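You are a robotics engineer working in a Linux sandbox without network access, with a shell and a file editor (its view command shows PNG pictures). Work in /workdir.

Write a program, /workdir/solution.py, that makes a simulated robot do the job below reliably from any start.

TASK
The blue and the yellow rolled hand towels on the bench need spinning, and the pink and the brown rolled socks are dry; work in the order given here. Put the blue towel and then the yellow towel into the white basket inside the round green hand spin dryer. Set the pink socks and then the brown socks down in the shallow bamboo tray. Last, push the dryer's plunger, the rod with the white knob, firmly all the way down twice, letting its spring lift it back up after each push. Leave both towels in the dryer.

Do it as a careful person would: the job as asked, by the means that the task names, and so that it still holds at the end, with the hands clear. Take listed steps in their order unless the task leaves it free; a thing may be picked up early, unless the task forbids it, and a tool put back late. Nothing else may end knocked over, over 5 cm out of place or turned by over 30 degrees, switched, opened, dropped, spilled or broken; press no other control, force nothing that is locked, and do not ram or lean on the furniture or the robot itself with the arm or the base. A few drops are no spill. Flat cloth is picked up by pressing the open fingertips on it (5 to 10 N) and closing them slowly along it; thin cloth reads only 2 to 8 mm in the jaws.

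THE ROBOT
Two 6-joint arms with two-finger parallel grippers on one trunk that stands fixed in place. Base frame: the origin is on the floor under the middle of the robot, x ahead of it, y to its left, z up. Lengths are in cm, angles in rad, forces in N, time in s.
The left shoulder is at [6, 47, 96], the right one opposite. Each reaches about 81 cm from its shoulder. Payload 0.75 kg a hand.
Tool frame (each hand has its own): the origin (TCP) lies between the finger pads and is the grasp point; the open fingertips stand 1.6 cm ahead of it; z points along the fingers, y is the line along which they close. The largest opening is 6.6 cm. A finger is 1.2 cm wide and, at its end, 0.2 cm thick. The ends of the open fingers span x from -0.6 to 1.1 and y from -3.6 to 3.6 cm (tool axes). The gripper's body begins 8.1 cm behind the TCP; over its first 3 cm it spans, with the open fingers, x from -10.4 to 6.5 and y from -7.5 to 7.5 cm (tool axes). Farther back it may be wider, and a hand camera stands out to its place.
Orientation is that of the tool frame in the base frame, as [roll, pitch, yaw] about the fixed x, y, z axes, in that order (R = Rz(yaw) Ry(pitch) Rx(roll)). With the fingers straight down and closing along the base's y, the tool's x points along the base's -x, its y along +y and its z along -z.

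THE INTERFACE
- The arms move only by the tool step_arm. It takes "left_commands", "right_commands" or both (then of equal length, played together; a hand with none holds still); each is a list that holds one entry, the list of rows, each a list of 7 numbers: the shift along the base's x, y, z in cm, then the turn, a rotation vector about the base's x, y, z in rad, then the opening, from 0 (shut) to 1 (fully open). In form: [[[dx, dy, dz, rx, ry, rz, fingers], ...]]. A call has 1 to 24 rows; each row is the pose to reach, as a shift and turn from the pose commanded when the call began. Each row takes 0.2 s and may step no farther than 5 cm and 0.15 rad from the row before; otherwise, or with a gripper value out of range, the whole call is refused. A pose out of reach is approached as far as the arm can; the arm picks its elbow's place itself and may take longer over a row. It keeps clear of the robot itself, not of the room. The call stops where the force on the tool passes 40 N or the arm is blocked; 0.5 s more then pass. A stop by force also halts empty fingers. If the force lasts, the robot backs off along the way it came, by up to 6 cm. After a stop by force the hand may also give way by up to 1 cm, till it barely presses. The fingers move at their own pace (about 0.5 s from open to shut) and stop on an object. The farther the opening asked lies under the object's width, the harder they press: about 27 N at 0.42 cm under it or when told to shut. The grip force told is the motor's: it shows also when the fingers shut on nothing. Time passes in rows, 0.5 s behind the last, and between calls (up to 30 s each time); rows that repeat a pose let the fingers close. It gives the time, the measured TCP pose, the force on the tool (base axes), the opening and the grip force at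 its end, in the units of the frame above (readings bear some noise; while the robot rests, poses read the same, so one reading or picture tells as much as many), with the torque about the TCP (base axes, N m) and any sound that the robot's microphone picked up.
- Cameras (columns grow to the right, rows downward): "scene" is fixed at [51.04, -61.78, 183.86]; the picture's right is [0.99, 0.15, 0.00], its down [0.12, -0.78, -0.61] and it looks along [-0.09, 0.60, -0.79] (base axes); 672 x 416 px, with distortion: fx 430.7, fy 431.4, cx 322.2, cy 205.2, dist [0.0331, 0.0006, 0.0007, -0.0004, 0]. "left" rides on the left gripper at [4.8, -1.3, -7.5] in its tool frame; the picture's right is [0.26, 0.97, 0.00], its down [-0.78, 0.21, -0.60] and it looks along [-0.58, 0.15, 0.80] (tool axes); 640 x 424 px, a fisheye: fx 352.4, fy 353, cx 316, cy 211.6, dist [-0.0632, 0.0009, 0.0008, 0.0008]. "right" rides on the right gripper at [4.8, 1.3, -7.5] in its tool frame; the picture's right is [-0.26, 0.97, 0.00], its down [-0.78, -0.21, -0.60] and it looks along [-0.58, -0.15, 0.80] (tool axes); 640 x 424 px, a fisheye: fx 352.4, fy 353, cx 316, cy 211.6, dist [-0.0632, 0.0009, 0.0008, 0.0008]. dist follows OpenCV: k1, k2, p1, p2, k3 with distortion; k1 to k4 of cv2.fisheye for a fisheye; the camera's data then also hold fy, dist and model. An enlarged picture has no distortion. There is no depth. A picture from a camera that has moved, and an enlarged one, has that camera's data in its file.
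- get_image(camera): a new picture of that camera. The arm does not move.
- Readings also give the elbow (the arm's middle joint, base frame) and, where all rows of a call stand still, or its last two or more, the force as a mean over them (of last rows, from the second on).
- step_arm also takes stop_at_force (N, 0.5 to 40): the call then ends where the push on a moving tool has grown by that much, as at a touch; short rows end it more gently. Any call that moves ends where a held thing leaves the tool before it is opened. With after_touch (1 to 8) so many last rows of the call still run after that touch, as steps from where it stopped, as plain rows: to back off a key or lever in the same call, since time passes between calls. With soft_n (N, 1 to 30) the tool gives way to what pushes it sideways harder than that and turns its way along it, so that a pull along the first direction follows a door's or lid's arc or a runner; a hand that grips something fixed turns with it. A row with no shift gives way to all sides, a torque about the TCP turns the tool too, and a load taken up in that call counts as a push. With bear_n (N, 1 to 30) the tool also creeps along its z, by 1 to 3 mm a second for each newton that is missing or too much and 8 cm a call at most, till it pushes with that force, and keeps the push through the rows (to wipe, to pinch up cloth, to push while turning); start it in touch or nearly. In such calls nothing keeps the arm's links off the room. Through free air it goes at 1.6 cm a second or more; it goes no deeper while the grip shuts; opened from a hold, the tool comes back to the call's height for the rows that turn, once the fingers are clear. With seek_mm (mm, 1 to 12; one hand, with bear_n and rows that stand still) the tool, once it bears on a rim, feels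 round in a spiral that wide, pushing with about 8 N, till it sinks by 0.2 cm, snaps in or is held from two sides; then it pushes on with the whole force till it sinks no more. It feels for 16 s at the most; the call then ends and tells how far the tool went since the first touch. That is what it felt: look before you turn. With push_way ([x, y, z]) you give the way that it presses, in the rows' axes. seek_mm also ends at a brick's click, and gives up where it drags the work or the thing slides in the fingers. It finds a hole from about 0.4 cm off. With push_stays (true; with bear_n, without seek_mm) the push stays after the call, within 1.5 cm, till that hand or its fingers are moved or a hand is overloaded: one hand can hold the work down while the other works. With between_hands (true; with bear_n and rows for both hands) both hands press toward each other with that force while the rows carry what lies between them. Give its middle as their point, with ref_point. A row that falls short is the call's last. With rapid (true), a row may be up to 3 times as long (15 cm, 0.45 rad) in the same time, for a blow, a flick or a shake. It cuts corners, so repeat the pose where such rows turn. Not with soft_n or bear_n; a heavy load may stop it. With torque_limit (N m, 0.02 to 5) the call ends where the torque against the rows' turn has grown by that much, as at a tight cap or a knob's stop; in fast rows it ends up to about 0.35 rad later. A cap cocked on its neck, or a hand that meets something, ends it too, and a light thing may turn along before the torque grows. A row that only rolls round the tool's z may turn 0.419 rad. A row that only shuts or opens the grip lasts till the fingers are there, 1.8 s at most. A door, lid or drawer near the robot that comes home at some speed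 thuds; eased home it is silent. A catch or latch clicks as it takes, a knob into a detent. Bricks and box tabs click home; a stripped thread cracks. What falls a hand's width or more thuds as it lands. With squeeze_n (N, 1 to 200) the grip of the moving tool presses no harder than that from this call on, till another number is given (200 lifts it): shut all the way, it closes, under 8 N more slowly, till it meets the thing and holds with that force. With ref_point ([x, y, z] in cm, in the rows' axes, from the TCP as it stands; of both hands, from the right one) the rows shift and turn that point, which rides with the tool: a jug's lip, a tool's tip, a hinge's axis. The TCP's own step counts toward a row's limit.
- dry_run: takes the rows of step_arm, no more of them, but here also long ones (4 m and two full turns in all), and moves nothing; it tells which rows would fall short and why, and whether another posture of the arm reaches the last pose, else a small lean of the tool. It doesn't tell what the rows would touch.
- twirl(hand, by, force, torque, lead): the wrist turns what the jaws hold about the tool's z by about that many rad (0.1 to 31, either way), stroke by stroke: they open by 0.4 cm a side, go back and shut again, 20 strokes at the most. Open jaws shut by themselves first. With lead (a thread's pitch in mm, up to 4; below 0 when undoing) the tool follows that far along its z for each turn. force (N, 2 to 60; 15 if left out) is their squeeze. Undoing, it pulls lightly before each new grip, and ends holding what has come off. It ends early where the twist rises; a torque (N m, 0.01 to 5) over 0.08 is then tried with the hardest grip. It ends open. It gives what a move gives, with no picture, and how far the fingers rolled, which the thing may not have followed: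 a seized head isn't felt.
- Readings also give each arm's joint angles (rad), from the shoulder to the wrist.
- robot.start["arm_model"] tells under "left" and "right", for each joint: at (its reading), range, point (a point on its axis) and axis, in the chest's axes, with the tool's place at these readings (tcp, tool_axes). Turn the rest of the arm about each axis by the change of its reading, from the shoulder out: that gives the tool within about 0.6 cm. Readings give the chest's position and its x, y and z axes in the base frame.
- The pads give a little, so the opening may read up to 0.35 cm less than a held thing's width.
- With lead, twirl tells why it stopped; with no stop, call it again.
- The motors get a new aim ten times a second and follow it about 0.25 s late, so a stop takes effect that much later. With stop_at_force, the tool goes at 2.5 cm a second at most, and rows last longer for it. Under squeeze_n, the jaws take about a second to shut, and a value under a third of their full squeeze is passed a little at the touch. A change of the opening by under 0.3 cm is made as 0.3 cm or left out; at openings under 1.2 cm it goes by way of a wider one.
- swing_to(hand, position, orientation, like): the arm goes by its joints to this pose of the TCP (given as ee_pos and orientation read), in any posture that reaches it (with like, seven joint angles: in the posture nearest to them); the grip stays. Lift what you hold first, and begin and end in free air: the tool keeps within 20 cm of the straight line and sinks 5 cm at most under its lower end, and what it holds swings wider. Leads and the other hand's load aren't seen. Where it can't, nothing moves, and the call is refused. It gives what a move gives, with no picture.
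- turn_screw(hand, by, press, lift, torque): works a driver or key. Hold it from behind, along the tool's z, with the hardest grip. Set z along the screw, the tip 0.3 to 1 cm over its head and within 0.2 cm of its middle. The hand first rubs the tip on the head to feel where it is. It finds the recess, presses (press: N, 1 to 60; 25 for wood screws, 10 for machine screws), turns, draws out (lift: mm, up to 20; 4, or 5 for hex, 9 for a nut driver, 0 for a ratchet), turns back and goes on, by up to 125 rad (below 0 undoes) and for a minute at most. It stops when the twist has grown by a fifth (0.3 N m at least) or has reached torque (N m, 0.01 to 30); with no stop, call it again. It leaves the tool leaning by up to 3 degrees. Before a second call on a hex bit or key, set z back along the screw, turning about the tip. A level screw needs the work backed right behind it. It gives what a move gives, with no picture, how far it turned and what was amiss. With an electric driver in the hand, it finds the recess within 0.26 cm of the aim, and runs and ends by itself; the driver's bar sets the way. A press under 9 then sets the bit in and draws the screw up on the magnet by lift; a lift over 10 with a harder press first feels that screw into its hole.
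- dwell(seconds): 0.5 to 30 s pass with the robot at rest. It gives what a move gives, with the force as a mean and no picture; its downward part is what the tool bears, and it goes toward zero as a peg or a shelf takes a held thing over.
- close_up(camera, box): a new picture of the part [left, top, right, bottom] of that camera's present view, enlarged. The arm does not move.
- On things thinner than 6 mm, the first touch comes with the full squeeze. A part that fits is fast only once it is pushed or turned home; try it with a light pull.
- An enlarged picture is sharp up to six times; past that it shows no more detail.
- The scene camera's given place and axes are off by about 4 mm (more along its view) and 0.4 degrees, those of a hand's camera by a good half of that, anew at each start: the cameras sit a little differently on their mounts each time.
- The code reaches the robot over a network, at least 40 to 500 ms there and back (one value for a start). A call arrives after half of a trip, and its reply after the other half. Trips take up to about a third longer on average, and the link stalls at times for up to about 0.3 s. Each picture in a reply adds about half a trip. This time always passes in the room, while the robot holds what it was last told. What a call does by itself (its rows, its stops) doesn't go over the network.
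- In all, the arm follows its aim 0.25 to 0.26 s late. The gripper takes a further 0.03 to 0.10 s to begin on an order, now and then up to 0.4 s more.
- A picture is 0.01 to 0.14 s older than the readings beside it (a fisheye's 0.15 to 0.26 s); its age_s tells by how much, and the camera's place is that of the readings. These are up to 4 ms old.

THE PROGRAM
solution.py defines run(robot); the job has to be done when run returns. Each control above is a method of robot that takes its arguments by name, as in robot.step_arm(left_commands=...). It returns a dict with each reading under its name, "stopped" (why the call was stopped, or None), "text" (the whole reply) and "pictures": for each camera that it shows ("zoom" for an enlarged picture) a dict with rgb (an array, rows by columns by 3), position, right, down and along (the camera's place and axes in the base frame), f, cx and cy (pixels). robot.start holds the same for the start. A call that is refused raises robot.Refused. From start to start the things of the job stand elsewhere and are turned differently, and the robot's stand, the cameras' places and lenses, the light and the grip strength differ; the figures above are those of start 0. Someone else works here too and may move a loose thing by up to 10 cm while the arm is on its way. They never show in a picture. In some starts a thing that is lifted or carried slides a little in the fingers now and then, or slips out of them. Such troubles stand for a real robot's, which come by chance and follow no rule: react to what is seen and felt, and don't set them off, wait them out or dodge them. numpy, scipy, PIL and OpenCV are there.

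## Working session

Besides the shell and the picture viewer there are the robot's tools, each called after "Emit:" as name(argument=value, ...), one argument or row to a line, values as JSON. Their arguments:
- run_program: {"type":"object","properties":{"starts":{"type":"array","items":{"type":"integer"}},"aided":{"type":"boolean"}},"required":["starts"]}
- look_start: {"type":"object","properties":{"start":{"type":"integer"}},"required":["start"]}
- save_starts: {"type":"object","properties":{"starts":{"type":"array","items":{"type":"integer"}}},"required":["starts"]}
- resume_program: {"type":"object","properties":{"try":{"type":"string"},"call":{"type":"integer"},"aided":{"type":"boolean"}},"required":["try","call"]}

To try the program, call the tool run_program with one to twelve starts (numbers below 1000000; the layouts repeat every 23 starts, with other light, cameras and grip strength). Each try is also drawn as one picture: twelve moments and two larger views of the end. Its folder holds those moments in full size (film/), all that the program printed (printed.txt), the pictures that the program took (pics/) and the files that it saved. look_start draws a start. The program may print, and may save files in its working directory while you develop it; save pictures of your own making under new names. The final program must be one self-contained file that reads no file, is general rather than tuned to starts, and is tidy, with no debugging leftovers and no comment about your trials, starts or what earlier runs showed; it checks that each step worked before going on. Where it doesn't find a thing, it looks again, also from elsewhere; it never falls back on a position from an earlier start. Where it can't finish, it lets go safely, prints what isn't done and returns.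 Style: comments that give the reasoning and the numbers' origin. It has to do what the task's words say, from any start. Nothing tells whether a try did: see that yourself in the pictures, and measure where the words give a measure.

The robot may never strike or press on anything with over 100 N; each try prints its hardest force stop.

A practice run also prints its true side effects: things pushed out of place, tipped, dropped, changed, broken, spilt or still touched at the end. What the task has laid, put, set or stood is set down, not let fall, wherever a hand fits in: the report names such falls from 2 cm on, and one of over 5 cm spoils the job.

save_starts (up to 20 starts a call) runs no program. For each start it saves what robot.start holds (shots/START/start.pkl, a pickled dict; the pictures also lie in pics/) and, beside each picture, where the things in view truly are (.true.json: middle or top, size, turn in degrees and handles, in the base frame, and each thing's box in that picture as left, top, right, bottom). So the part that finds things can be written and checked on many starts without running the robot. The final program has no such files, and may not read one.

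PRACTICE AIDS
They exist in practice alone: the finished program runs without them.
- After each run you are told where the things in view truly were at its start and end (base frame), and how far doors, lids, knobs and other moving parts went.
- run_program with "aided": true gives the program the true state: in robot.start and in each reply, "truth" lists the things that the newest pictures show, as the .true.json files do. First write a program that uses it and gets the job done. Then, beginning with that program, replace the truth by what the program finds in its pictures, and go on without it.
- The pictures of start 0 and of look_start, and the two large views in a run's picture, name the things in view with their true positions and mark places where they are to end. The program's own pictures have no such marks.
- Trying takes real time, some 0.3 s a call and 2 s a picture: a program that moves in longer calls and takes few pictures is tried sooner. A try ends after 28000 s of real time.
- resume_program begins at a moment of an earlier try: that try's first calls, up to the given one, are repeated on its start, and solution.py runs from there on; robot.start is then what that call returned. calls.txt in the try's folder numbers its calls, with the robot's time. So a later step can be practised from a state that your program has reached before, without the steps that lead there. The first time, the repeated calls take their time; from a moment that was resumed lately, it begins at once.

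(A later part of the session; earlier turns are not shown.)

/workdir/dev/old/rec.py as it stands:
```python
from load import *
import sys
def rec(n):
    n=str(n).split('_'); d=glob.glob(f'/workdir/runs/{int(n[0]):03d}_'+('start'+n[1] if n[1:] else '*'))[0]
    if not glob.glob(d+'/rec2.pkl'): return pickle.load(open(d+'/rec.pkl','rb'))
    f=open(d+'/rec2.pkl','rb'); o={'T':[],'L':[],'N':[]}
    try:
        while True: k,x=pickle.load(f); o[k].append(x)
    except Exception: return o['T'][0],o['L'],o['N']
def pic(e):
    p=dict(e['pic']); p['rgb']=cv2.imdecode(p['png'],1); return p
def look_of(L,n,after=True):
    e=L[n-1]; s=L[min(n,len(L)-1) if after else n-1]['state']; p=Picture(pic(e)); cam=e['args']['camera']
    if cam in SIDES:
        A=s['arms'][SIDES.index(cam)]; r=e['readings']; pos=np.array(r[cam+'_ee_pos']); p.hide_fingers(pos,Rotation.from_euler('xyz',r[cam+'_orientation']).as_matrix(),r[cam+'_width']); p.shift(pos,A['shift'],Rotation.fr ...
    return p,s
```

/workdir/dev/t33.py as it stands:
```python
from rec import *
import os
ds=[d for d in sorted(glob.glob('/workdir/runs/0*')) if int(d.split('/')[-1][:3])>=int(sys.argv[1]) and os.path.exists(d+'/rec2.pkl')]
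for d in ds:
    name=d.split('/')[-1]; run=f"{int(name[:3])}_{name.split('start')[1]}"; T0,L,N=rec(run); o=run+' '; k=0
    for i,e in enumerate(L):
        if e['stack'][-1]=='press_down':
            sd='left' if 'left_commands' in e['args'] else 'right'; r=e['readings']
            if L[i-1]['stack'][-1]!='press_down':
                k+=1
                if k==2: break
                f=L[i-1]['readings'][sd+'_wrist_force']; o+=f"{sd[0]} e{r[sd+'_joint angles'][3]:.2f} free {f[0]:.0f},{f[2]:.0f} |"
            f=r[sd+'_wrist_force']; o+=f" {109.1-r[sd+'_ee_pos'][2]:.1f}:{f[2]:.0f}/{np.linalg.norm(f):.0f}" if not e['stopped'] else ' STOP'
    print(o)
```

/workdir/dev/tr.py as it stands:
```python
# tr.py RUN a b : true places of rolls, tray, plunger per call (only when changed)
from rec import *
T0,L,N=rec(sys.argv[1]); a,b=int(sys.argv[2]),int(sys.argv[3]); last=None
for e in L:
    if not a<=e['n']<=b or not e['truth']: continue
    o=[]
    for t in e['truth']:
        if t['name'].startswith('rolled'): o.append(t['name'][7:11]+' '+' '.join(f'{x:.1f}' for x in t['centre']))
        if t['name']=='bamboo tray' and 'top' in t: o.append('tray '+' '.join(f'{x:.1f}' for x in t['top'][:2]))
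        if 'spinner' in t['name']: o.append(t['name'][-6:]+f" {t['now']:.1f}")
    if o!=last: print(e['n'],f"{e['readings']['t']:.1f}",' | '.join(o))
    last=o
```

Emit:
run_program(
  starts=[76,73,79,80,81,82,83,84,85,86,87,88],
  aided=true,
)

```text
start 76: the program ran to its end; ended at 265 s after 144 calls; force stops 1, the hardest at 40 N; side effects: none; picture: runs/017_start76/film.png
truly, at the start (base frame, cm): rolled hand towel middle [42.2, -0.1, 87.1], turned 135.0 degrees; hand spin dryer middle [45.5, -26.3, 95.0], turned -90.0 degrees; rolled hand towel middle [57.1, 4.4, 87.1], turned 82.0 degrees; rolled sock pair middle [38.0, 19.8, 87.7], turned -89.0 degrees; bamboo tray top [57.0, 20.0, 85.4], turned -90.0 degrees; rolled sock pair middle [37.5, 30.6, 87.7], turned -41.0 degrees; spinner plunger middle [45.5, -41.5, 105.5], slid to -0.0 (shut 0.0, open 7.0); hand spinner basket middle [45.5, -25.0, 94.7], turned to -0.0 degrees (shut 0.0, open 360.0)
truly, at the end (base frame, cm): rolled hand towel middle [41.7, -29.2, 92.1]; hand spin dryer middle [45.5, -26.3, 95.0], turned -90.0 degrees; rolled hand towel middle [49.7, -21.7, 92.1]; rolled sock pair middle [57.3, 24.6, 88.3]; bamboo tray top [57.0, 20.0, 85.4], turned -90.0 degrees; rolled sock pair middle [56.9, 16.4, 88.3]; spinner plunger middle [45.5, -41.5, 105.5], slid to -0.0 (shut 0.0, open 7.0); hand spinner basket middle [45.5, -25.0, 94.7], turned to 33940.8 degrees (shut 0.0, open 360.0)
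truly, parts that move: spinner plunger slides from 0 (shut) to 70 (open) mm: -0 at the start, -0 to 70 on the way, -0 at the end; hand spinner basket turns from 0 (shut) to 360 (open) degrees: -0 at the start, -0 to 33940.8 on the way, 33940.8 at the end; hot towel cabinet switch turns from -10 (shut) to 10 (open) degrees: -10 at the start, -10 to -10 on the way, -10 at the end; hot towel cabinet door turns from 0 (shut) to 100 (open) degrees: 0 at the start, 0 to 0 on the way, 0 at the end; ultrasonic cleaner start button slides from 0 (shut) to 3 (open) mm: -0 at the start, -0 to -0 on the way, -0 at the end
[9] deliver blue: the blue roll lies otherwise than planned
[144] Done.

start 73: the program ran to its end; ended at 234 s after 126 calls; force stops 2, the hardest at 46 N; side effects: none; picture: runs/017_start73/film.png
truly, at the start (base frame, cm): rolled hand towel middle [36.9, 6.8, 87.1], turned 110.0 degrees; hand spin dryer middle [40.5, -21.3, 95.0], turned -90.0 degrees; rolled hand towel middle [59.3, 6.6, 87.1], turned 63.0 degrees; rolled sock pair middle [32.2, 17.3, 87.7], turned -39.0 degrees; bamboo tray top [52.0, 25.0, 85.4], turned -90.0 degrees; rolled sock pair middle [34.2, 37.7, 87.7], turned 124.0 degrees; spinner plunger middle [40.5, -36.5, 105.5], slid to -0.0 (shut 0.0, open 7.0); hand spinner basket middle [40.5, -20.0, 94.7], turned to -0.0 degrees (shut 0.0, open 360.0); bamboo tray middle [52.0, 25.0, 85.9], turned -90.0 degrees
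truly, at the end (base frame, cm): rolled hand towel middle [36.2, -16.7, 92.1]; hand spin dryer middle [40.5, -21.3, 95.0], turned -90.0 degrees; rolled hand towel middle [43.7, -24.1, 92.1]; rolled sock pair middle [52.0, 28.6, 88.3]; bamboo tray top [52.0, 25.0, 85.4], turned -90.0 degrees; rolled sock pair middle [52.8, 21.3, 88.3]; spinner plunger middle [40.6, -36.5, 105.5], slid to -0.0 (shut 0.0, open 7.0); hand spinner basket middle [40.5, -20.0, 94.7], turned to 33321.2 degrees (shut 0.0, open 360.0); bamboo tray middle [52.0, 25.0, 85.9], turned -90.0 degrees
truly, parts that move: spinner plunger slides from 0 (shut) to 70 (open) mm: -0 at the start, -0 to 59.3 on the way, -0 at the end; hand spinner basket turns from 0 (shut) to 360 (open) degrees: -0 at the start, -0 to 33321.2 on the way, 33321.2 at the end; hot towel cabinet switch turns from -10 (shut) to 10 (open) degrees: -10 at the start, -10 to -10 on the way, -10 at the end; ultrasonic cleaner start button slides from 0 (shut) to 3 (open) mm: -0 at the start, -0 to -0 on the way, -0 at the end; hot towel cabinet door turns from 0 (shut) to 100 (open) degrees: 0 at the start, 0 to 0 on the way, 0 at the end; ultrasonic cleaner lid turns from 0 (shut) to 105 (open) degrees: -0 at the start, -0 to -0 on the way, -0 at the end
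[126] Done.

start 79: the program ran to its end; ended at 275 s after 147 calls; force stops 2, the hardest at 46 N; side effects: none; picture: runs/017_start79/film.png
truly, at the start (base frame, cm): rolled hand towel middle [49.5, 2.5, 87.1], turned 25.0 degrees; hand spin dryer middle [52.7, -29.2, 95.0], turned 87.0 degrees; rolled hand towel middle [61.6, 1.5, 87.1], turned -145.0 degrees; rolled sock pair middle [53.3, 18.4, 87.7], turned 178.0 degrees; bamboo tray top [67.0, 20.0, 85.4], turned -90.0 degrees; rolled sock pair middle [51.4, 34.8, 87.7], turned -97.0 degrees; spinner plunger middle [53.3, -14.0, 105.5], slid to -0.0 (shut 0.0, open 7.0); hand spinner basket middle [52.6, -30.5, 94.7], turned to -0.0 degrees (shut 0.0, open 360.0)
truly, at the end (base frame, cm): hand spin dryer middle [52.7, -29.2, 95.0], turned 87.0 degrees; rolled hand towel middle [57.0, -33.8, 92.1]; rolled sock pair middle [68.7, 23.9, 88.3]; bamboo tray top [67.0, 20.0, 85.4], turned -90.0 degrees; rolled sock pair middle [66.7, 15.4, 88.3]; spinner plunger middle [53.4, -14.0, 105.5], slid to -0.0 (shut 0.0, open 7.0); hand spinner basket middle [52.6, -30.5, 94.7], turned to 37926.2 degrees (shut 0.0, open 360.0)
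truly, parts that move: spinner plunger slides from 0 (shut) to 70 (open) mm: -0 at the start, -0 to 63.3 on the way, -0 at the end; hand spinner basket turns from 0 (shut) to 360 (open) degrees: -0 at the start, -10.9 to 37926.2 on the way, 37926.2 at the end; hot towel cabinet switch turns from -10 (shut) to 10 (open) degrees: -10 at the start, -10 to -10 on the way, -10 at the end; hot towel cabinet door turns from 0 (shut) to 100 (open) degrees: 0 at the start, 0 to 0 on the way, 0 at the end; ultrasonic cleaner start button slides from 0 (shut) to 3 (open) mm: -0 at the start, -0 to -0 on the way, -0 at the end
[9] deliver blue: the blue roll lies otherwise than planned
[147] Done.

start 80: the program ran to its end; ended at 289 s after 139 calls; force stops 2, the hardest at 40 N; side effects: none; picture: runs/017_start80/film.png
truly, at the start (base frame, cm): rolled hand towel middle [42.2, 16.7, 87.1], turned 83.0 degrees; hand spin dryer middle [45.5, -6.3, 95.0], turned -90.0 degrees; rolled hand towel middle [69.7, 21.2, 87.1], turned -16.0 degrees; rolled sock pair middle [39.0, 31.6, 87.7], turned 140.0 degrees; bamboo tray top [57.0, 40.0, 85.4], turned -90.0 degrees; rolled sock pair middle [36.9, 43.2, 87.7], turned 116.0 degrees; spinner plunger middle [45.5, -21.5, 105.5], slid to -0.0 (shut 0.0, open 7.0); wristwatch middle [45.0, -65.0, 85.5], turned 0.0 degrees
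truly, at the end (base frame, cm): rolled hand towel middle [49.9, -8.7, 92.1]; hand spin dryer middle [45.5, -6.3, 95.0], turned -90.0 degrees; rolled hand towel middle [39.8, -4.6, 92.1]; rolled sock pair middle [57.6, 43.9, 88.3]; bamboo tray top [57.0, 40.0, 85.4], turned -90.0 degrees; rolled sock pair middle [57.5, 37.3, 88.3]; spinner plunger middle [45.5, -21.5, 105.5], slid to -0.0 (shut 0.0, open 7.0); wristwatch middle [45.0, -65.0, 85.5], turned 0.0 degrees
truly, parts that move: spinner plunger slides from 0 (shut) to 70 (open) mm: -0 at the start, -0 to 66.8 on the way, -0 at the end; hand spinner basket turns from 0 (shut) to 360 (open) degrees: -0 at the start, -0.5 to 38830.4 on the way, 38830.4 at the end; hot towel cabinet door turns from 0 (shut) to 100 (open) degrees: 0 at the start, 0 to 0 on the way, 0 at the end; hot towel cabinet switch turns from -10 (shut) to 10 (open) degrees: -10 at the start, -10 to -10 on the way, -10 at the end; ultrasonic cleaner start button slides from 0 (shut) to 3 (open) mm: -0 at the start, -0 to -0 on the way, -0 at the end; ultrasonic cleaner lid turns from 0 (shut) to 105 (open) degrees: -0 at the start, -0 to -0 on the way, -0 at the end
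[139] Done.

start 81: the program ran to its end; ended at 265 s after 131 calls; force stops 1, the hardest at 41 N; side effects: none; picture: runs/017_start81/film.png
truly, at the start (base frame, cm): rolled hand towel middle [38.6, 6.9, 87.1], turned -144.0 degrees; hand spin dryer middle [40.5, -21.3, 95.0], turned -90.0 degrees; rolled hand towel middle [58.5, 6.7, 87.1], turned -46.0 degrees; rolled sock pair middle [37.8, 19.1, 87.7], turned 92.0 degrees; bamboo tray top [52.0, 25.0, 85.4], turned -90.0 degrees; rolled sock pair middle [36.1, 29.1, 87.7], turned 68.0 degrees; spinner plunger middle [40.5, -36.5, 105.5], slid to -0.0 (shut 0.0, open 7.0); hand spinner basket middle [40.5, -20.0, 94.7], turned to -0.0 degrees (shut 0.0, open 360.0); bamboo tray middle [52.0, 25.0, 85.9], turned -90.0 degrees
truly, at the end (base frame, cm): rolled hand towel middle [45.7, -21.0, 92.1]; hand spin dryer middle [40.5, -21.3, 95.0], turned -90.0 degrees; rolled hand towel middle [35.1, -18.6, 92.2]; rolled sock pair middle [52.2, 19.8, 88.3]; bamboo tray top [52.0, 25.0, 85.4], turned -90.0 degrees; rolled sock pair middle [52.3, 27.3, 88.3]; spinner plunger middle [40.5, -36.5, 105.5], slid to -0.0 (shut 0.0, open 7.0); hand spinner basket middle [40.5, -20.0, 94.7], turned to 31791.0 degrees (shut 0.0, open 360.0); bamboo tray middle [52.0, 25.0, 85.9], turned -90.0 degrees
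truly, parts that move: spinner plunger slides from 0 (shut) to 70 (open) mm: -0 at the start, -0 to 70 on the way, -0 at the end; hand spinner basket turns from 0 (shut) to 360 (open) degrees: -0 at the start, -3.7 to 31791 on the way, 31791 at the end; hot towel cabinet switch turns from -10 (shut) to 10 (open) degrees: -10 at the start, -10 to -10 on the way, -10 at the end; hot towel cabinet door turns from 0 (shut) to 100 (open) degrees: 0 at the start, 0 to 0 on the way, 0 at the end; ultrasonic cleaner start button slides from 0 (shut) to 3 (open) mm: -0 at the start, -0 to -0 on the way, -0 at the end; ultrasonic cleaner lid turns from 0 (shut) to 105 (open) degrees: -0 at the start, -0 to -0 on the way, -0 at the end
[131] Done.

start 82: the program ran to its end; ended at 296 s after 153 calls; force stops 1, the hardest at 40 N; side effects: none; picture: runs/017_start82/film.png
truly, at the start (base frame, cm): rolled hand towel middle [44.5, 16.2, 87.1], turned 59.0 degrees; hand spin dryer middle [40.5, -11.3, 95.0], turned -90.0 degrees; rolled hand towel middle [63.1, 15.9, 87.1], turned -145.0 degrees; rolled sock pair middle [30.4, 32.3, 87.7], turned 3.0 degrees; bamboo tray top [52.0, 35.0, 85.4], turned -90.0 degrees; rolled sock pair middle [32.6, 45.6, 87.7], turned -157.0 degrees; spinner plunger middle [40.5, -26.5, 105.5], slid to -0.0 (shut 0.0, open 7.0); wristwatch middle [40.0, -70.0, 85.5], turned 0.0 degrees; hand spinner basket middle [40.5, -10.0, 94.7], turned to -0.0 degrees (shut 0.0, open 360.0); bamboo tray middle [52.0, 35.0, 85.9], turned -90.0 degrees
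truly, at the end (base frame, cm): rolled hand towel middle [37.2, -14.6, 92.1]; hand spin dryer middle [40.5, -11.3, 95.0], turned -90.0 degrees; rolled hand towel middle [45.7, -10.1, 92.1]; rolled sock pair middle [51.9, 38.5, 88.3]; bamboo tray top [52.0, 35.0, 85.4], turned -90.0 degrees; rolled sock pair middle [52.9, 31.5, 88.3]; spinner plunger middle [40.5, -26.5, 105.5], slid to -0.0 (shut 0.0, open 7.0); wristwatch middle [40.0, -70.0, 85.5], turned 0.0 degrees; hand spinner basket middle [40.5, -10.0, 94.7], turned to 33339.1 degrees (shut 0.0, open 360.0); bamboo tray middle [52.0, 35.0, 85.9], turned -90.0 degrees
truly, parts that move: spinner plunger slides from 0 (shut) to 70 (open) mm: -0 at the start, -0 to 70 on the way, -0 at the end; hand spinner basket turns from 0 (shut) to 360 (open) degrees: -0 at the start, -4.2 to 33339.1 on the way, 33339.1 at the end; hot towel cabinet door turns from 0 (shut) to 100 (open) degrees: 0 at the start, 0 to 0 on the way, 0 at the end; hot towel cabinet switch turns from -10 (shut) to 10 (open) degrees: -10 at the start, -10 to -10 on the way, -10 at the end; ultrasonic cleaner start button slides from 0 (shut) to 3 (open) mm: -0 at the start, -0 to -0 on the way, -0 at the end; ultrasonic cleaner lid turns from 0 (shut) to 105 (open) degrees: -0 at the start, -0 to -0 on the way, -0 at the end
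[84] deliver pink: the pink roll is no longer there
[153] Done.

start 83: the program ran to its end; ended at 217 s after 116 calls; force stops 2, the hardest at 40 N; side effects: none; picture: runs/017_start83/film.png
truly, at the start (base frame, cm): rolled hand towel middle [37.7, -11.0, 87.1], turned -55.0 degrees; hand spin dryer middle [45.5, -36.3, 95.0], turned -90.0 degrees; rolled hand towel middle [54.5, -7.7, 87.1], turned 93.0 degrees; rolled sock pair middle [37.5, 4.7, 87.7], turned -62.0 degrees; bamboo tray top [57.0, 10.0, 85.4], turned -90.0 degrees; rolled sock pair middle [42.7, 17.3, 87.7], turned 162.0 degrees; spinner plunger middle [45.5, -51.5, 105.5], slid to -0.0 (shut 0.0, open 7.0); hand spinner basket middle [45.5, -35.0, 94.7], turned to -0.0 degrees (shut 0.0, open 360.0)
truly, at the end (base frame, cm): rolled hand towel middle [40.7, -33.5, 92.1]; hand spin dryer middle [45.5, -36.3, 95.0], turned -90.0 degrees; rolled hand towel middle [50.7, -35.4, 92.1]; rolled sock pair middle [57.9, 6.1, 88.3]; bamboo tray top [57.0, 10.0, 85.4], turned -90.0 degrees; rolled sock pair middle [57.6, 13.6, 88.3]; spinner plunger middle [45.5, -51.5, 105.5], slid to -0.0 (shut 0.0, open 7.0); hand spinner basket middle [45.5, -35.0, 94.7], turned to 32400.7 degrees (shut 0.0, open 360.0)
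truly, parts that move: spinner plunger slides from 0 (shut) to 70 (open) mm: -0 at the start, -0 to 58.9 on the way, -0 at the end; hand spinner basket turns from 0 (shut) to 360 (open) degrees: -0 at the start, -7 to 32400.7 on the way, 32400.7 at the end; hot towel cabinet switch turns from -10 (shut) to 10 (open) degrees: -10 at the start, -10 to -10 on the way, -10 at the end; ultrasonic cleaner start button slides from 0 (shut) to 3 (open) mm: -0 at the start, -0 to -0 on the way, -0 at the end; hot towel cabinet door turns from 0 (shut) to 100 (open) degrees: 0 at the start, 0 to 0 on the way, 0 at the end
[9] deliver blue: the blue roll lies otherwise than planned
[116] Done.

start 84: the program ran to its end; ended at 222 s after 122 calls; force stops 1, the hardest at 43 N; side effects: none; picture: runs/017_start84/film.png
truly, at the start (base frame, cm): rolled hand towel middle [43.2, -9.5, 87.1], turned -116.0 degrees; hand spin dryer middle [40.5, -36.3, 95.0], turned -90.0 degrees; rolled hand towel middle [58.0, -7.1, 87.1], turned -103.0 degrees; rolled sock pair middle [37.0, 11.2, 87.7], turned -156.0 degrees; bamboo tray top [52.0, 10.0, 85.4], turned -90.0 degrees; rolled sock pair middle [43.0, 25.8, 87.7], turned -88.0 degrees; spinner plunger middle [40.5, -51.5, 105.5], slid to -0.0 (shut 0.0, open 7.0); hand spinner basket middle [40.5, -35.0, 94.7], turned to -0.0 degrees (shut 0.0, open 360.0)
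truly, at the end (base frame, cm): rolled hand towel middle [45.7, -34.7, 92.1]; hand spin dryer middle [40.5, -36.3, 95.0], turned -90.0 degrees; rolled hand towel middle [36.1, -37.2, 92.1]; rolled sock pair middle [53.2, 13.8, 88.3]; bamboo tray top [52.0, 10.0, 85.4], turned -90.0 degrees; rolled sock pair middle [53.1, 5.2, 88.3]; spinner plunger middle [40.5, -51.5, 105.5], slid to -0.0 (shut 0.0, open 7.0); hand spinner basket middle [40.5, -35.0, 94.7], turned to 31941.4 degrees (shut 0.0, open 360.0)
truly, parts that move: spinner plunger slides from 0 (shut) to 70 (open) mm: -0 at the start, -0 to 70 on the way, -0 at the end; hand spinner basket turns from 0 (shut) to 360 (open) degrees: -0 at the start, -0 to 31941.4 on the way, 31941.4 at the end; hot towel cabinet switch turns from -10 (shut) to 10 (open) degrees: -10 at the start, -10 to -10 on the way, -10 at the end; hot towel cabinet door turns from 0 (shut) to 100 (open) degrees: 0 at the start, 0 to 0 on the way, 0 at the end; ultrasonic cleaner start button slides from 0 (shut) to 3 (open) mm: -0 at the start, -0 to -0 on the way, -0 at the end; ultrasonic cleaner lid turns from 0 (shut) to 105 (open) degrees: -0 at the start, -0 to -0 on the way, -0 at the end
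[9] deliver blue: the blue roll is no longer there
[122] Done.

start 85: the program ran to its end; ended at 379 s after 206 calls; force stops 0; side effects: none; picture: runs/017_start85/film.png
truly, at the start (base frame, cm): rolled hand towel middle [44.2, 11.7, 87.1], turned -3.0 degrees; hand spin dryer middle [55.5, -16.3, 95.0], turned -90.0 degrees; rolled hand towel middle [62.5, 11.0, 87.1], turned -88.0 degrees; rolled sock pair middle [51.5, 28.7, 87.7], turned 66.0 degrees; bamboo tray top [67.0, 30.0, 85.4], turned -90.0 degrees; rolled sock pair middle [47.0, 39.5, 87.7], turned -172.0 degrees; spinner plunger middle [55.5, -31.5, 105.5], slid to -0.0 (shut 0.0, open 7.0)
truly, at the end (base frame, cm): rolled hand towel middle [59.0, -19.3, 92.1]; hand spin dryer middle [55.7, -16.2, 95.0], turned -89.0 degrees; rolled hand towel middle [54.7, -9.8, 92.1]; rolled sock pair middle [68.1, 33.5, 88.3]; bamboo tray top [67.0, 30.0, 85.4], turned -90.0 degrees; rolled sock pair middle [66.1, 25.8, 88.3]; spinner plunger middle [56.0, -31.4, 105.5], slid to -0.0 (shut 0.0, open 7.0)
truly, parts that move: spinner plunger slides from 0 (shut) to 70 (open) mm: -0 at the start, -0 to 70 on the way, -0 at the end; hand spinner basket turns from 0 (shut) to 360 (open) degrees: -0 at the start, -3.1 to 38770.2 on the way, 38770.2 at the end; ultrasonic cleaner start button slides from 0 (shut) to 3 (open) mm: -0 at the start, -0 to -0 on the way, -0 at the end; hot towel cabinet door turns from 0 (shut) to 100 (open) degrees: 0 at the start, 0 to 0 on the way, 0 at the end; hot towel cabinet switch turns from -10 (shut) to 10 (open) degrees: -10 at the start, -10 to -10 on the way, -10 at the end; brushes drawer slides from 0 (shut) to 384 (open) mm: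 0 at the start, 0 to 0 on the way, 0 at the end
[35] deliver yellow: the yellow roll is no longer there
[62] deliver yellow: the yellow roll lies otherwise than planned
[73] deliver yellow: the fingers don't get round the yellow roll
[85] deliver yellow: the fingers don't get round the yellow roll
[96] deliver yellow: the fingers don't get round the yellow roll
[206] Done.

start 86: the program ran to its end; ended at 454 s after 200 calls; force stops 0; side effects: none; picture: runs/017_start86/film.png
truly, at the start (base frame, cm): rolled hand towel middle [55.4, 16.7, 87.1], turned -81.0 degrees; hand spin dryer middle [52.8, -14.7, 95.0], turned -86.0 degrees; rolled hand towel middle [71.7, 24.8, 87.1], turned 107.0 degrees; rolled sock pair middle [57.4, 25.3, 87.7], turned -86.0 degrees; bamboo tray top [67.0, 40.0, 85.4], turned -90.0 degrees; rolled sock pair middle [48.0, 42.1, 87.7], turned 136.0 degrees; spinner plunger middle [54.0, -29.8, 105.5], slid to -0.0 (shut 0.0, open 7.0); wristwatch middle [55.0, -65.0, 85.5], turned 0.0 degrees
truly, at the end (base frame, cm): hand spin dryer middle [52.8, -14.7, 95.0], turned -85.0 degrees; rolled hand towel middle [48.5, -17.0, 92.1]; rolled sock pair middle [67.5, 34.4, 88.3]; rolled sock pair middle [66.4, 42.3, 88.3]; spinner plunger middle [54.0, -29.8, 105.5], slid to -0.0 (shut 0.0, open 7.0); wristwatch middle [55.0, -65.0, 85.5], turned 0.0 degrees
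truly, parts that move: spinner plunger slides from 0 (shut) to 70 (open) mm: -0 at the start, -0 to 70 on the way, -0 at the end; hand spinner basket turns from 0 (shut) to 360 (open) degrees: -0 at the start, -1.9 to 41921.6 on the way, 41921.6 at the end; hot towel cabinet switch turns from -10 (shut) to 10 (open) degrees: -10 at the start, -10 to -10 on the way, -10 at the end; hot towel cabinet door turns from 0 (shut) to 100 (open) degrees: 0 at the start, 0 to 0 on the way, 0 at the end; ultrasonic cleaner start button slides from 0 (shut) to 3 (open) mm: -0 at the start, -0 to -0 on the way, -0 at the end; ultrasonic cleaner lid turns from 0 (shut) to 105 (open) degrees: -0 at the start, -0 to -0 on the way, -0 at the end; brushes drawer slides from 0 (shut) to 384 (open) mm: 0 at the start, 0 to 0 on the way, 0 at the end
[64] deliver yellow: the yellow roll is no longer there
[72] deliver yellow: the yellow roll is no longer there
[80] deliver yellow: the yellow roll is no longer there
[88] deliver yellow: the yellow roll is no longer there
[117] deliver pink: the pink roll lies otherwise than planned
[187] pump : the plunger's knob isn't seen at its rest
[200] Done.

start 87: the program ran to its end; ended at 288 s after 141 calls; force stops 1, the hardest at 40 N; side effects: none; picture: runs/017_start87/film.png
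truly, at the start (base frame, cm): rolled hand towel middle [38.7, 11.5, 87.1], turned -173.0 degrees; hand spin dryer middle [45.5, -16.3, 95.0], turned -90.0 degrees; rolled hand towel middle [49.6, 11.1, 87.1], turned -78.0 degrees; rolled sock pair middle [44.5, 26.4, 87.7], turned 7.0 degrees; bamboo tray top [57.0, 30.0, 85.4], turned -90.0 degrees; rolled sock pair middle [35.6, 38.0, 87.7], turned -17.0 degrees; spinner plunger middle [45.5, -31.5, 105.5], slid to -0.0 (shut 0.0, open 7.0); hand spinner basket middle [45.5, -15.0, 94.7], turned to -0.0 degrees (shut 0.0, open 360.0); bamboo tray middle [57.0, 30.0, 85.9], turned -90.0 degrees; wristwatch middle [45.0, -75.0, 85.5], turned 0.0 degrees
truly, at the end (base frame, cm): rolled hand towel middle [40.6, -12.8, 92.1]; hand spin dryer middle [45.5, -16.3, 95.0], turned -90.0 degrees; rolled hand towel middle [49.2, -18.7, 92.1]; rolled sock pair middle [57.2, 25.0, 88.3]; bamboo tray top [57.0, 30.0, 85.4], turned -90.0 degrees; rolled sock pair middle [56.8, 33.1, 88.3]; spinner plunger middle [45.5, -31.5, 105.5], slid to -0.0 (shut 0.0, open 7.0); hand spinner basket middle [45.5, -15.0, 94.7], turned to 33717.9 degrees (shut 0.0, open 360.0); bamboo tray middle [57.0, 30.0, 85.9], turned -90.0 degrees; wristwatch middle [45.0, -75.0, 85.5], turned 0.0 degrees
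truly, parts that move: spinner plunger slides from 0 (shut) to 70 (open) mm: -0 at the start, -0 to 70 on the way, -0 at the end; hand spinner basket turns from 0 (shut) to 360 (open) degrees: -0 at the start, -5.4 to 33717.9 on the way, 33717.9 at the end; ultrasonic cleaner start button slides from 0 (shut) to 3 (open) mm: -0 at the start, -0 to -0 on the way, -0 at the end; hot towel cabinet switch turns from -10 (shut) to 10 (open) degrees: -10 at the start, -10 to -10 on the way, -10 at the end; hot towel cabinet door turns from 0 (shut) to 100 (open) degrees: 0 at the start, 0 to 0 on the way, 0 at the end
[70] deliver pink: the pink roll is no longer there
[141] Done.

start 88: the program ran to its end; ended at 251 s after 126 calls; force stops 2, the hardest at 41 N; side effects: none; picture: runs/017_start88/film.png
truly, at the start (base frame, cm): rolled hand towel middle [44.1, 8.2, 87.1], turned -71.0 degrees; hand spin dryer middle [45.5, -16.3, 95.0], turned -90.0 degrees; rolled hand towel middle [60.8, 11.8, 87.1], turned -108.0 degrees; rolled sock pair middle [42.4, 21.0, 87.7], turned 140.0 degrees; bamboo tray top [57.0, 30.0, 85.4], turned -90.0 degrees; rolled sock pair middle [36.9, 41.3, 87.7], turned 109.0 degrees; spinner plunger middle [45.5, -31.5, 105.5], slid to -0.0 (shut 0.0, open 7.0); hand spinner basket middle [45.5, -15.0, 94.7], turned to -0.0 degrees (shut 0.0, open 360.0); wristwatch middle [45.0, -75.0, 85.5], turned 0.0 degrees; bamboo tray middle [57.0, 30.0, 85.9], turned -90.0 degrees
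truly, at the end (base frame, cm): rolled hand towel middle [51.2, -15.1, 92.1]; hand spin dryer middle [45.5, -16.3, 95.0], turned -90.0 degrees; rolled hand towel middle [41.5, -11.9, 92.1]; rolled sock pair middle [55.8, 34.0, 88.3]; bamboo tray top [57.0, 30.0, 85.4], turned -90.0 degrees; rolled sock pair middle [56.5, 25.7, 88.3]; spinner plunger middle [45.5, -31.5, 105.5], slid to -0.0 (shut 0.0, open 7.0); hand spinner basket middle [45.5, -15.0, 94.7], turned to 35620.1 degrees (shut 0.0, open 360.0); wristwatch middle [45.0, -75.0, 85.5], turned 0.0 degrees; bamboo tray middle [57.0, 30.0, 85.9], turned -90.0 degrees
truly, parts that move: spinner plunger slides from 0 (shut) to 70 (open) mm: -0 at the start, -0 to 60 on the way, -0 at the end; hand spinner basket turns from 0 (shut) to 360 (open) degrees: -0 at the start, -7.4 to 35620.1 on the way, 35620.1 at the end; hot towel cabinet switch turns from -10 (shut) to 10 (open) degrees: -10 at the start, -10 to -10 on the way, -10 at the end; ultrasonic cleaner start button slides from 0 (shut) to 3 (open) mm: -0 at the start, -0 to -0 on the way, -0 at the end; hot towel cabinet door turns from 0 (shut) to 100 (open) degrees: 0 at the start, 0 to 0 on the way, 0 at the end; ultrasonic cleaner lid turns from 0 (shut) to 105 (open) degrees: -0 at the start, -0 to -0 on the way, -0 at the end
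[126] Done.
```

```bash
cd /workdir/dev; python3 t33.py 17; python3 r.py 17_73 105 126 | cut -c1-200; python3 r.py 17_83 96 116 | cut -c1-200; python3 tr.py 17_83 96 116 | sed 's/|.*lunger/ pl/'
```

```text
17_73 r e1.74 free 16,10 | 4.6:28/30 5.6:31/32 STOP
17_76 r e1.56 free 19,10 | 4.9:24/27 5.7:26/27 6.4:26/27 6.8:27/28 7.0:35/37
17_79 r e1.23 free 13,4 | 3.5:20/27 4.0:22/26 4.7:23/26 5.5:24/25 5.6:36/37 STOP
17_80 r e1.36 free 20,10 | 4.0:23/28 4.7:26/28 5.7:28/30 STOP
17_81 r e1.66 free -14,-10 | 5.5:25/26 6.1:27/27 6.6:28/28 6.9:28/28 7.0:38/39
17_82 r e1.49 free 17,10 | 5.1:20/26 5.9:22/26 6.4:23/26 6.8:24/27 7.0:32/34
17_83 r e1.51 free 20,10 | 4.7:26/30 5.5:27/30 STOP
17_84 r e1.72 free 15,7 | 5.1:22/25 6.1:23/25 6.4:25/26 6.8:24/25 6.9:36/37
17_85 r e1.35 free 23,12 | 4.0:20/24 4.6:22/23 5.5:23/24 6.2:25/25 6.6:26/26 7.0:26/26 7.3:27/27 7.5:32/32 7.5:38/39
17_86 r e1.35 free 23,11 | 4.0:22/28 4.7:22/25 5.5:25/27 6.3:26/28 6.7:27/28 6.8:34/35
17_87 r e1.48 free 20,10 | 5.1:19/25 5.9:20/23 6.4:20/23 6.7:22/24 7.0:28/30 7.0:34/35
17_88 r e1.43 free 22,11 | 4.2:27/32 4.9:28/33 5.8:31/34 STOP
105 197s travel/go_home/travel lx8 at 30.3 46.0 115.7 w6.5 F 10 -1 7
106 200s travel/travel_to/travel rx9 at 41.1 -37.6 113.7 w6.6 F -14 -5 -10
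107 200s find_knob/look/hand_picture r shift 0.7 -2.2 0.0 twist -0.5 2.0 0.6 bl(44.1 -17.7)
108 203s pump/push_down/set_fingers rx1 at 41.5 -37.7 113.8 w1.6 F -15 -3 -11
109 205s push_down/settle_at/move_to rx4 at 41.0 -38.4 110.4 w1.6 F 16 6 10
110 208s pump/push_down/press_down rx14 at 40.8 -38.5 104.5 w1.6 F 8 2 28
111 209s pump/push_down/press_down rx2 at 40.8 -38.5 103.5 w1.6 F 8 2 31
112 211s pump/push_down/press_down rx5 at 40.8 -38.5 103.5 w1.6 F -9 -3 16 STOP
113 213s pump/settle_at/move_to rx9 at 41.6 -38.1 112.7 w1.4 F -15 -6 -12
114 214s _run_code/pump/set_fingers rx1 at 41.6 -38.0 112.8 w6.6 F -10 -2 -5
115 214s find_knob/look/hand_picture r shift 0.7 -1.7 0.0 twist -0.5 1.7 1.2 bl(46.6 -18.2)
116 218s pump/push_down/set_fingers rx1 at 41.6 -37.5 112.8 w1.7 F -9 -2 -5
117 219s push_down/settle_at/move_to rx3 at 40.9 -38.1 110.4 w1.7 F 14 5 10
118 223s pump/push_down/press_down rx14 at 40.8 -38.2 104.4 w1.6 F 10 3 29
119 224s pump/push_down/press_down rx2 at 40.8 -38.2 103.5 w1.6 F 10 2 32
120 225s pump/push_down/press_down rx4 at 40.8 -38.2 103.5 w1.7 F -9 -3 16 STOP
121 228s pump/settle_at/move_to rx9 at 41.4 -38.0 112.6 w1.4 F -14 -5 -13
122 229s pump/settle_at/move_to rx3 at 40.7 -38.0 114.4 w1.4 F 0 1 -8
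123 230s _run_code/pump/set_fingers rx1 at 40.7 -38.1 114.4 w6.6 F 4 2 -3
124 230s find_knob/look/hand_picture r shift 0.6 -1.7 0.0 twist -0.5 1.7 1.3 ye(45.0 -17.9)
125 230s _run_code/glance/scene_picture ye(45.0 -24.3)
126 234s withdraw/go_home/travel rx8 at 30.7 -48.8 115.4 w6.6 F 11 1 9
96 181s travel/go_home/travel lx13 at 29.4 48.0 115.8 w6.5 F 11 -1 8
97 182s travel/travel_to/travel rx5 at 45.0 -51.2 113.7 w6.6 F -17 3 -13
98 182s find_knob/look/hand_picture r shift -1.2 0.3 0.0 twist 1.5 -1.0 4.7 bl(45.3 -38.0)
99 187s pump/push_down/set_fingers rx1 at 44.8 -51.4 113.7 w1.4 F -3 0 -1
100 188s push_down/settle_at/move_to rx3 at 44.7 -51.2 110.5 w1.4 F 20 -3 10
101 191s pump/push_down/press_down rx14 at 44.5 -51.2 104.4 w1.4 F 16 -4 26
102 192s pump/push_down/press_down rx2 at 44.5 -51.2 103.5 w1.4 F 14 -3 27
103 194s pump/push_down/press_down rx5 at 44.4 -51.2 103.3 w1.4 F -9 1 13 STOP
104 196s pump/settle_at/move_to rx10 at 45.3 -51.2 112.9 w1.4 F -19 3 -15
105 198s _run_code/pump/set_fingers rx1 at 45.3 -51.2 113.0 w6.6 F -20 3 -15
106 198s find_knob/look/hand_picture r shift -1.0 0.4 0.0 twist -0.5 -3.3 6.0 ye(44.0 -30.0)
107 202s pump/push_down/set_fingers rx1 at 45.6 -51.3 113.0 w1.6 F -16 2 -12
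108 203s push_down/settle_at/move_to rx3 at 45.0 -51.2 110.3 w1.6 F 22 -2 10
109 206s pump/push_down/press_down rx14 at 44.8 -51.3 104.3 w1.6 F 18 -1 25
110 207s pump/push_down/press_down rx2 at 44.8 -51.3 103.5 w1.6 F 15 -2 27
111 209s pump/push_down/press_down rx5 at 44.8 -51.3 103.3 w1.6 F -8 2 12 STOP
112 212s pump/settle_at/move_to rx10 at 45.2 -51.3 112.8 w1.6 F -21 1 -15
113 213s _run_code/pump/set_fingers rx1 at 45.3 -51.3 112.9 w6.6 F -18 2 -13
114 213s find_knob/look/hand_picture r shift -0.9 0.4 0.0 twist 1.0 -5.6 4.2 ye(51.3 -36.8)
115 213s _run_code/glance/scene_picture
116 217s withdraw/go_home/travel rx6 at 29.2 -46.8 115.7 w6.6 F 11 -1 11
96 180.8 hand 45.9 -38.3 92.1  pl -0.0 | basket -7.0
101 191.2 hand 39.8 -30.8 92.1  pl 4.8 | basket 4882.1
102 192.1 hand 39.6 -31.2 92.1  pl 5.6 | basket 7027.7
103 193.9 hand 41.2 -40.5 92.1  pl 5.9 | basket 11037.7
104 196.5 hand 47.9 -29.8 92.1  pl -0.0 | basket 14797.6
105 197.6 hand 41.9 -39.0 92.1  pl -0.0 | basket 15672.0
106 197.6 hand 44.4 -40.2 92.1  pl -0.0 | basket 15701.4
107 201.7 hand 40.3 -35.6 92.1  pl -0.0 | basket 16706.3
108 202.8 hand 40.5 -36.4 92.1  pl -0.0 | basket 16715.1
109 206.2 hand 52.5 -34.6 92.2  pl 4.8 | basket 21884.3
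110 207.2 hand 51.5 -38.5 92.2  pl 5.6 | basket 23992.2
111 208.9 hand 43.9 -28.4 92.2  pl 5.8 | basket 27694.2
112 211.5 hand 42.5 -30.0 92.2  pl -0.0 | basket 30921.2
113 212.7 hand 43.8 -29.5 92.2  pl -0.0 | basket 31625.1
114 212.7 hand 41.4 -31.0 92.2  pl -0.0 | basket 31653.3
115 212.7 hand 40.1 -35.4 92.2  pl -0.0 | basket 32062.5
116 217.0 hand 40.7 -33.5 92.1  pl -0.0 | basket 32400.7
```

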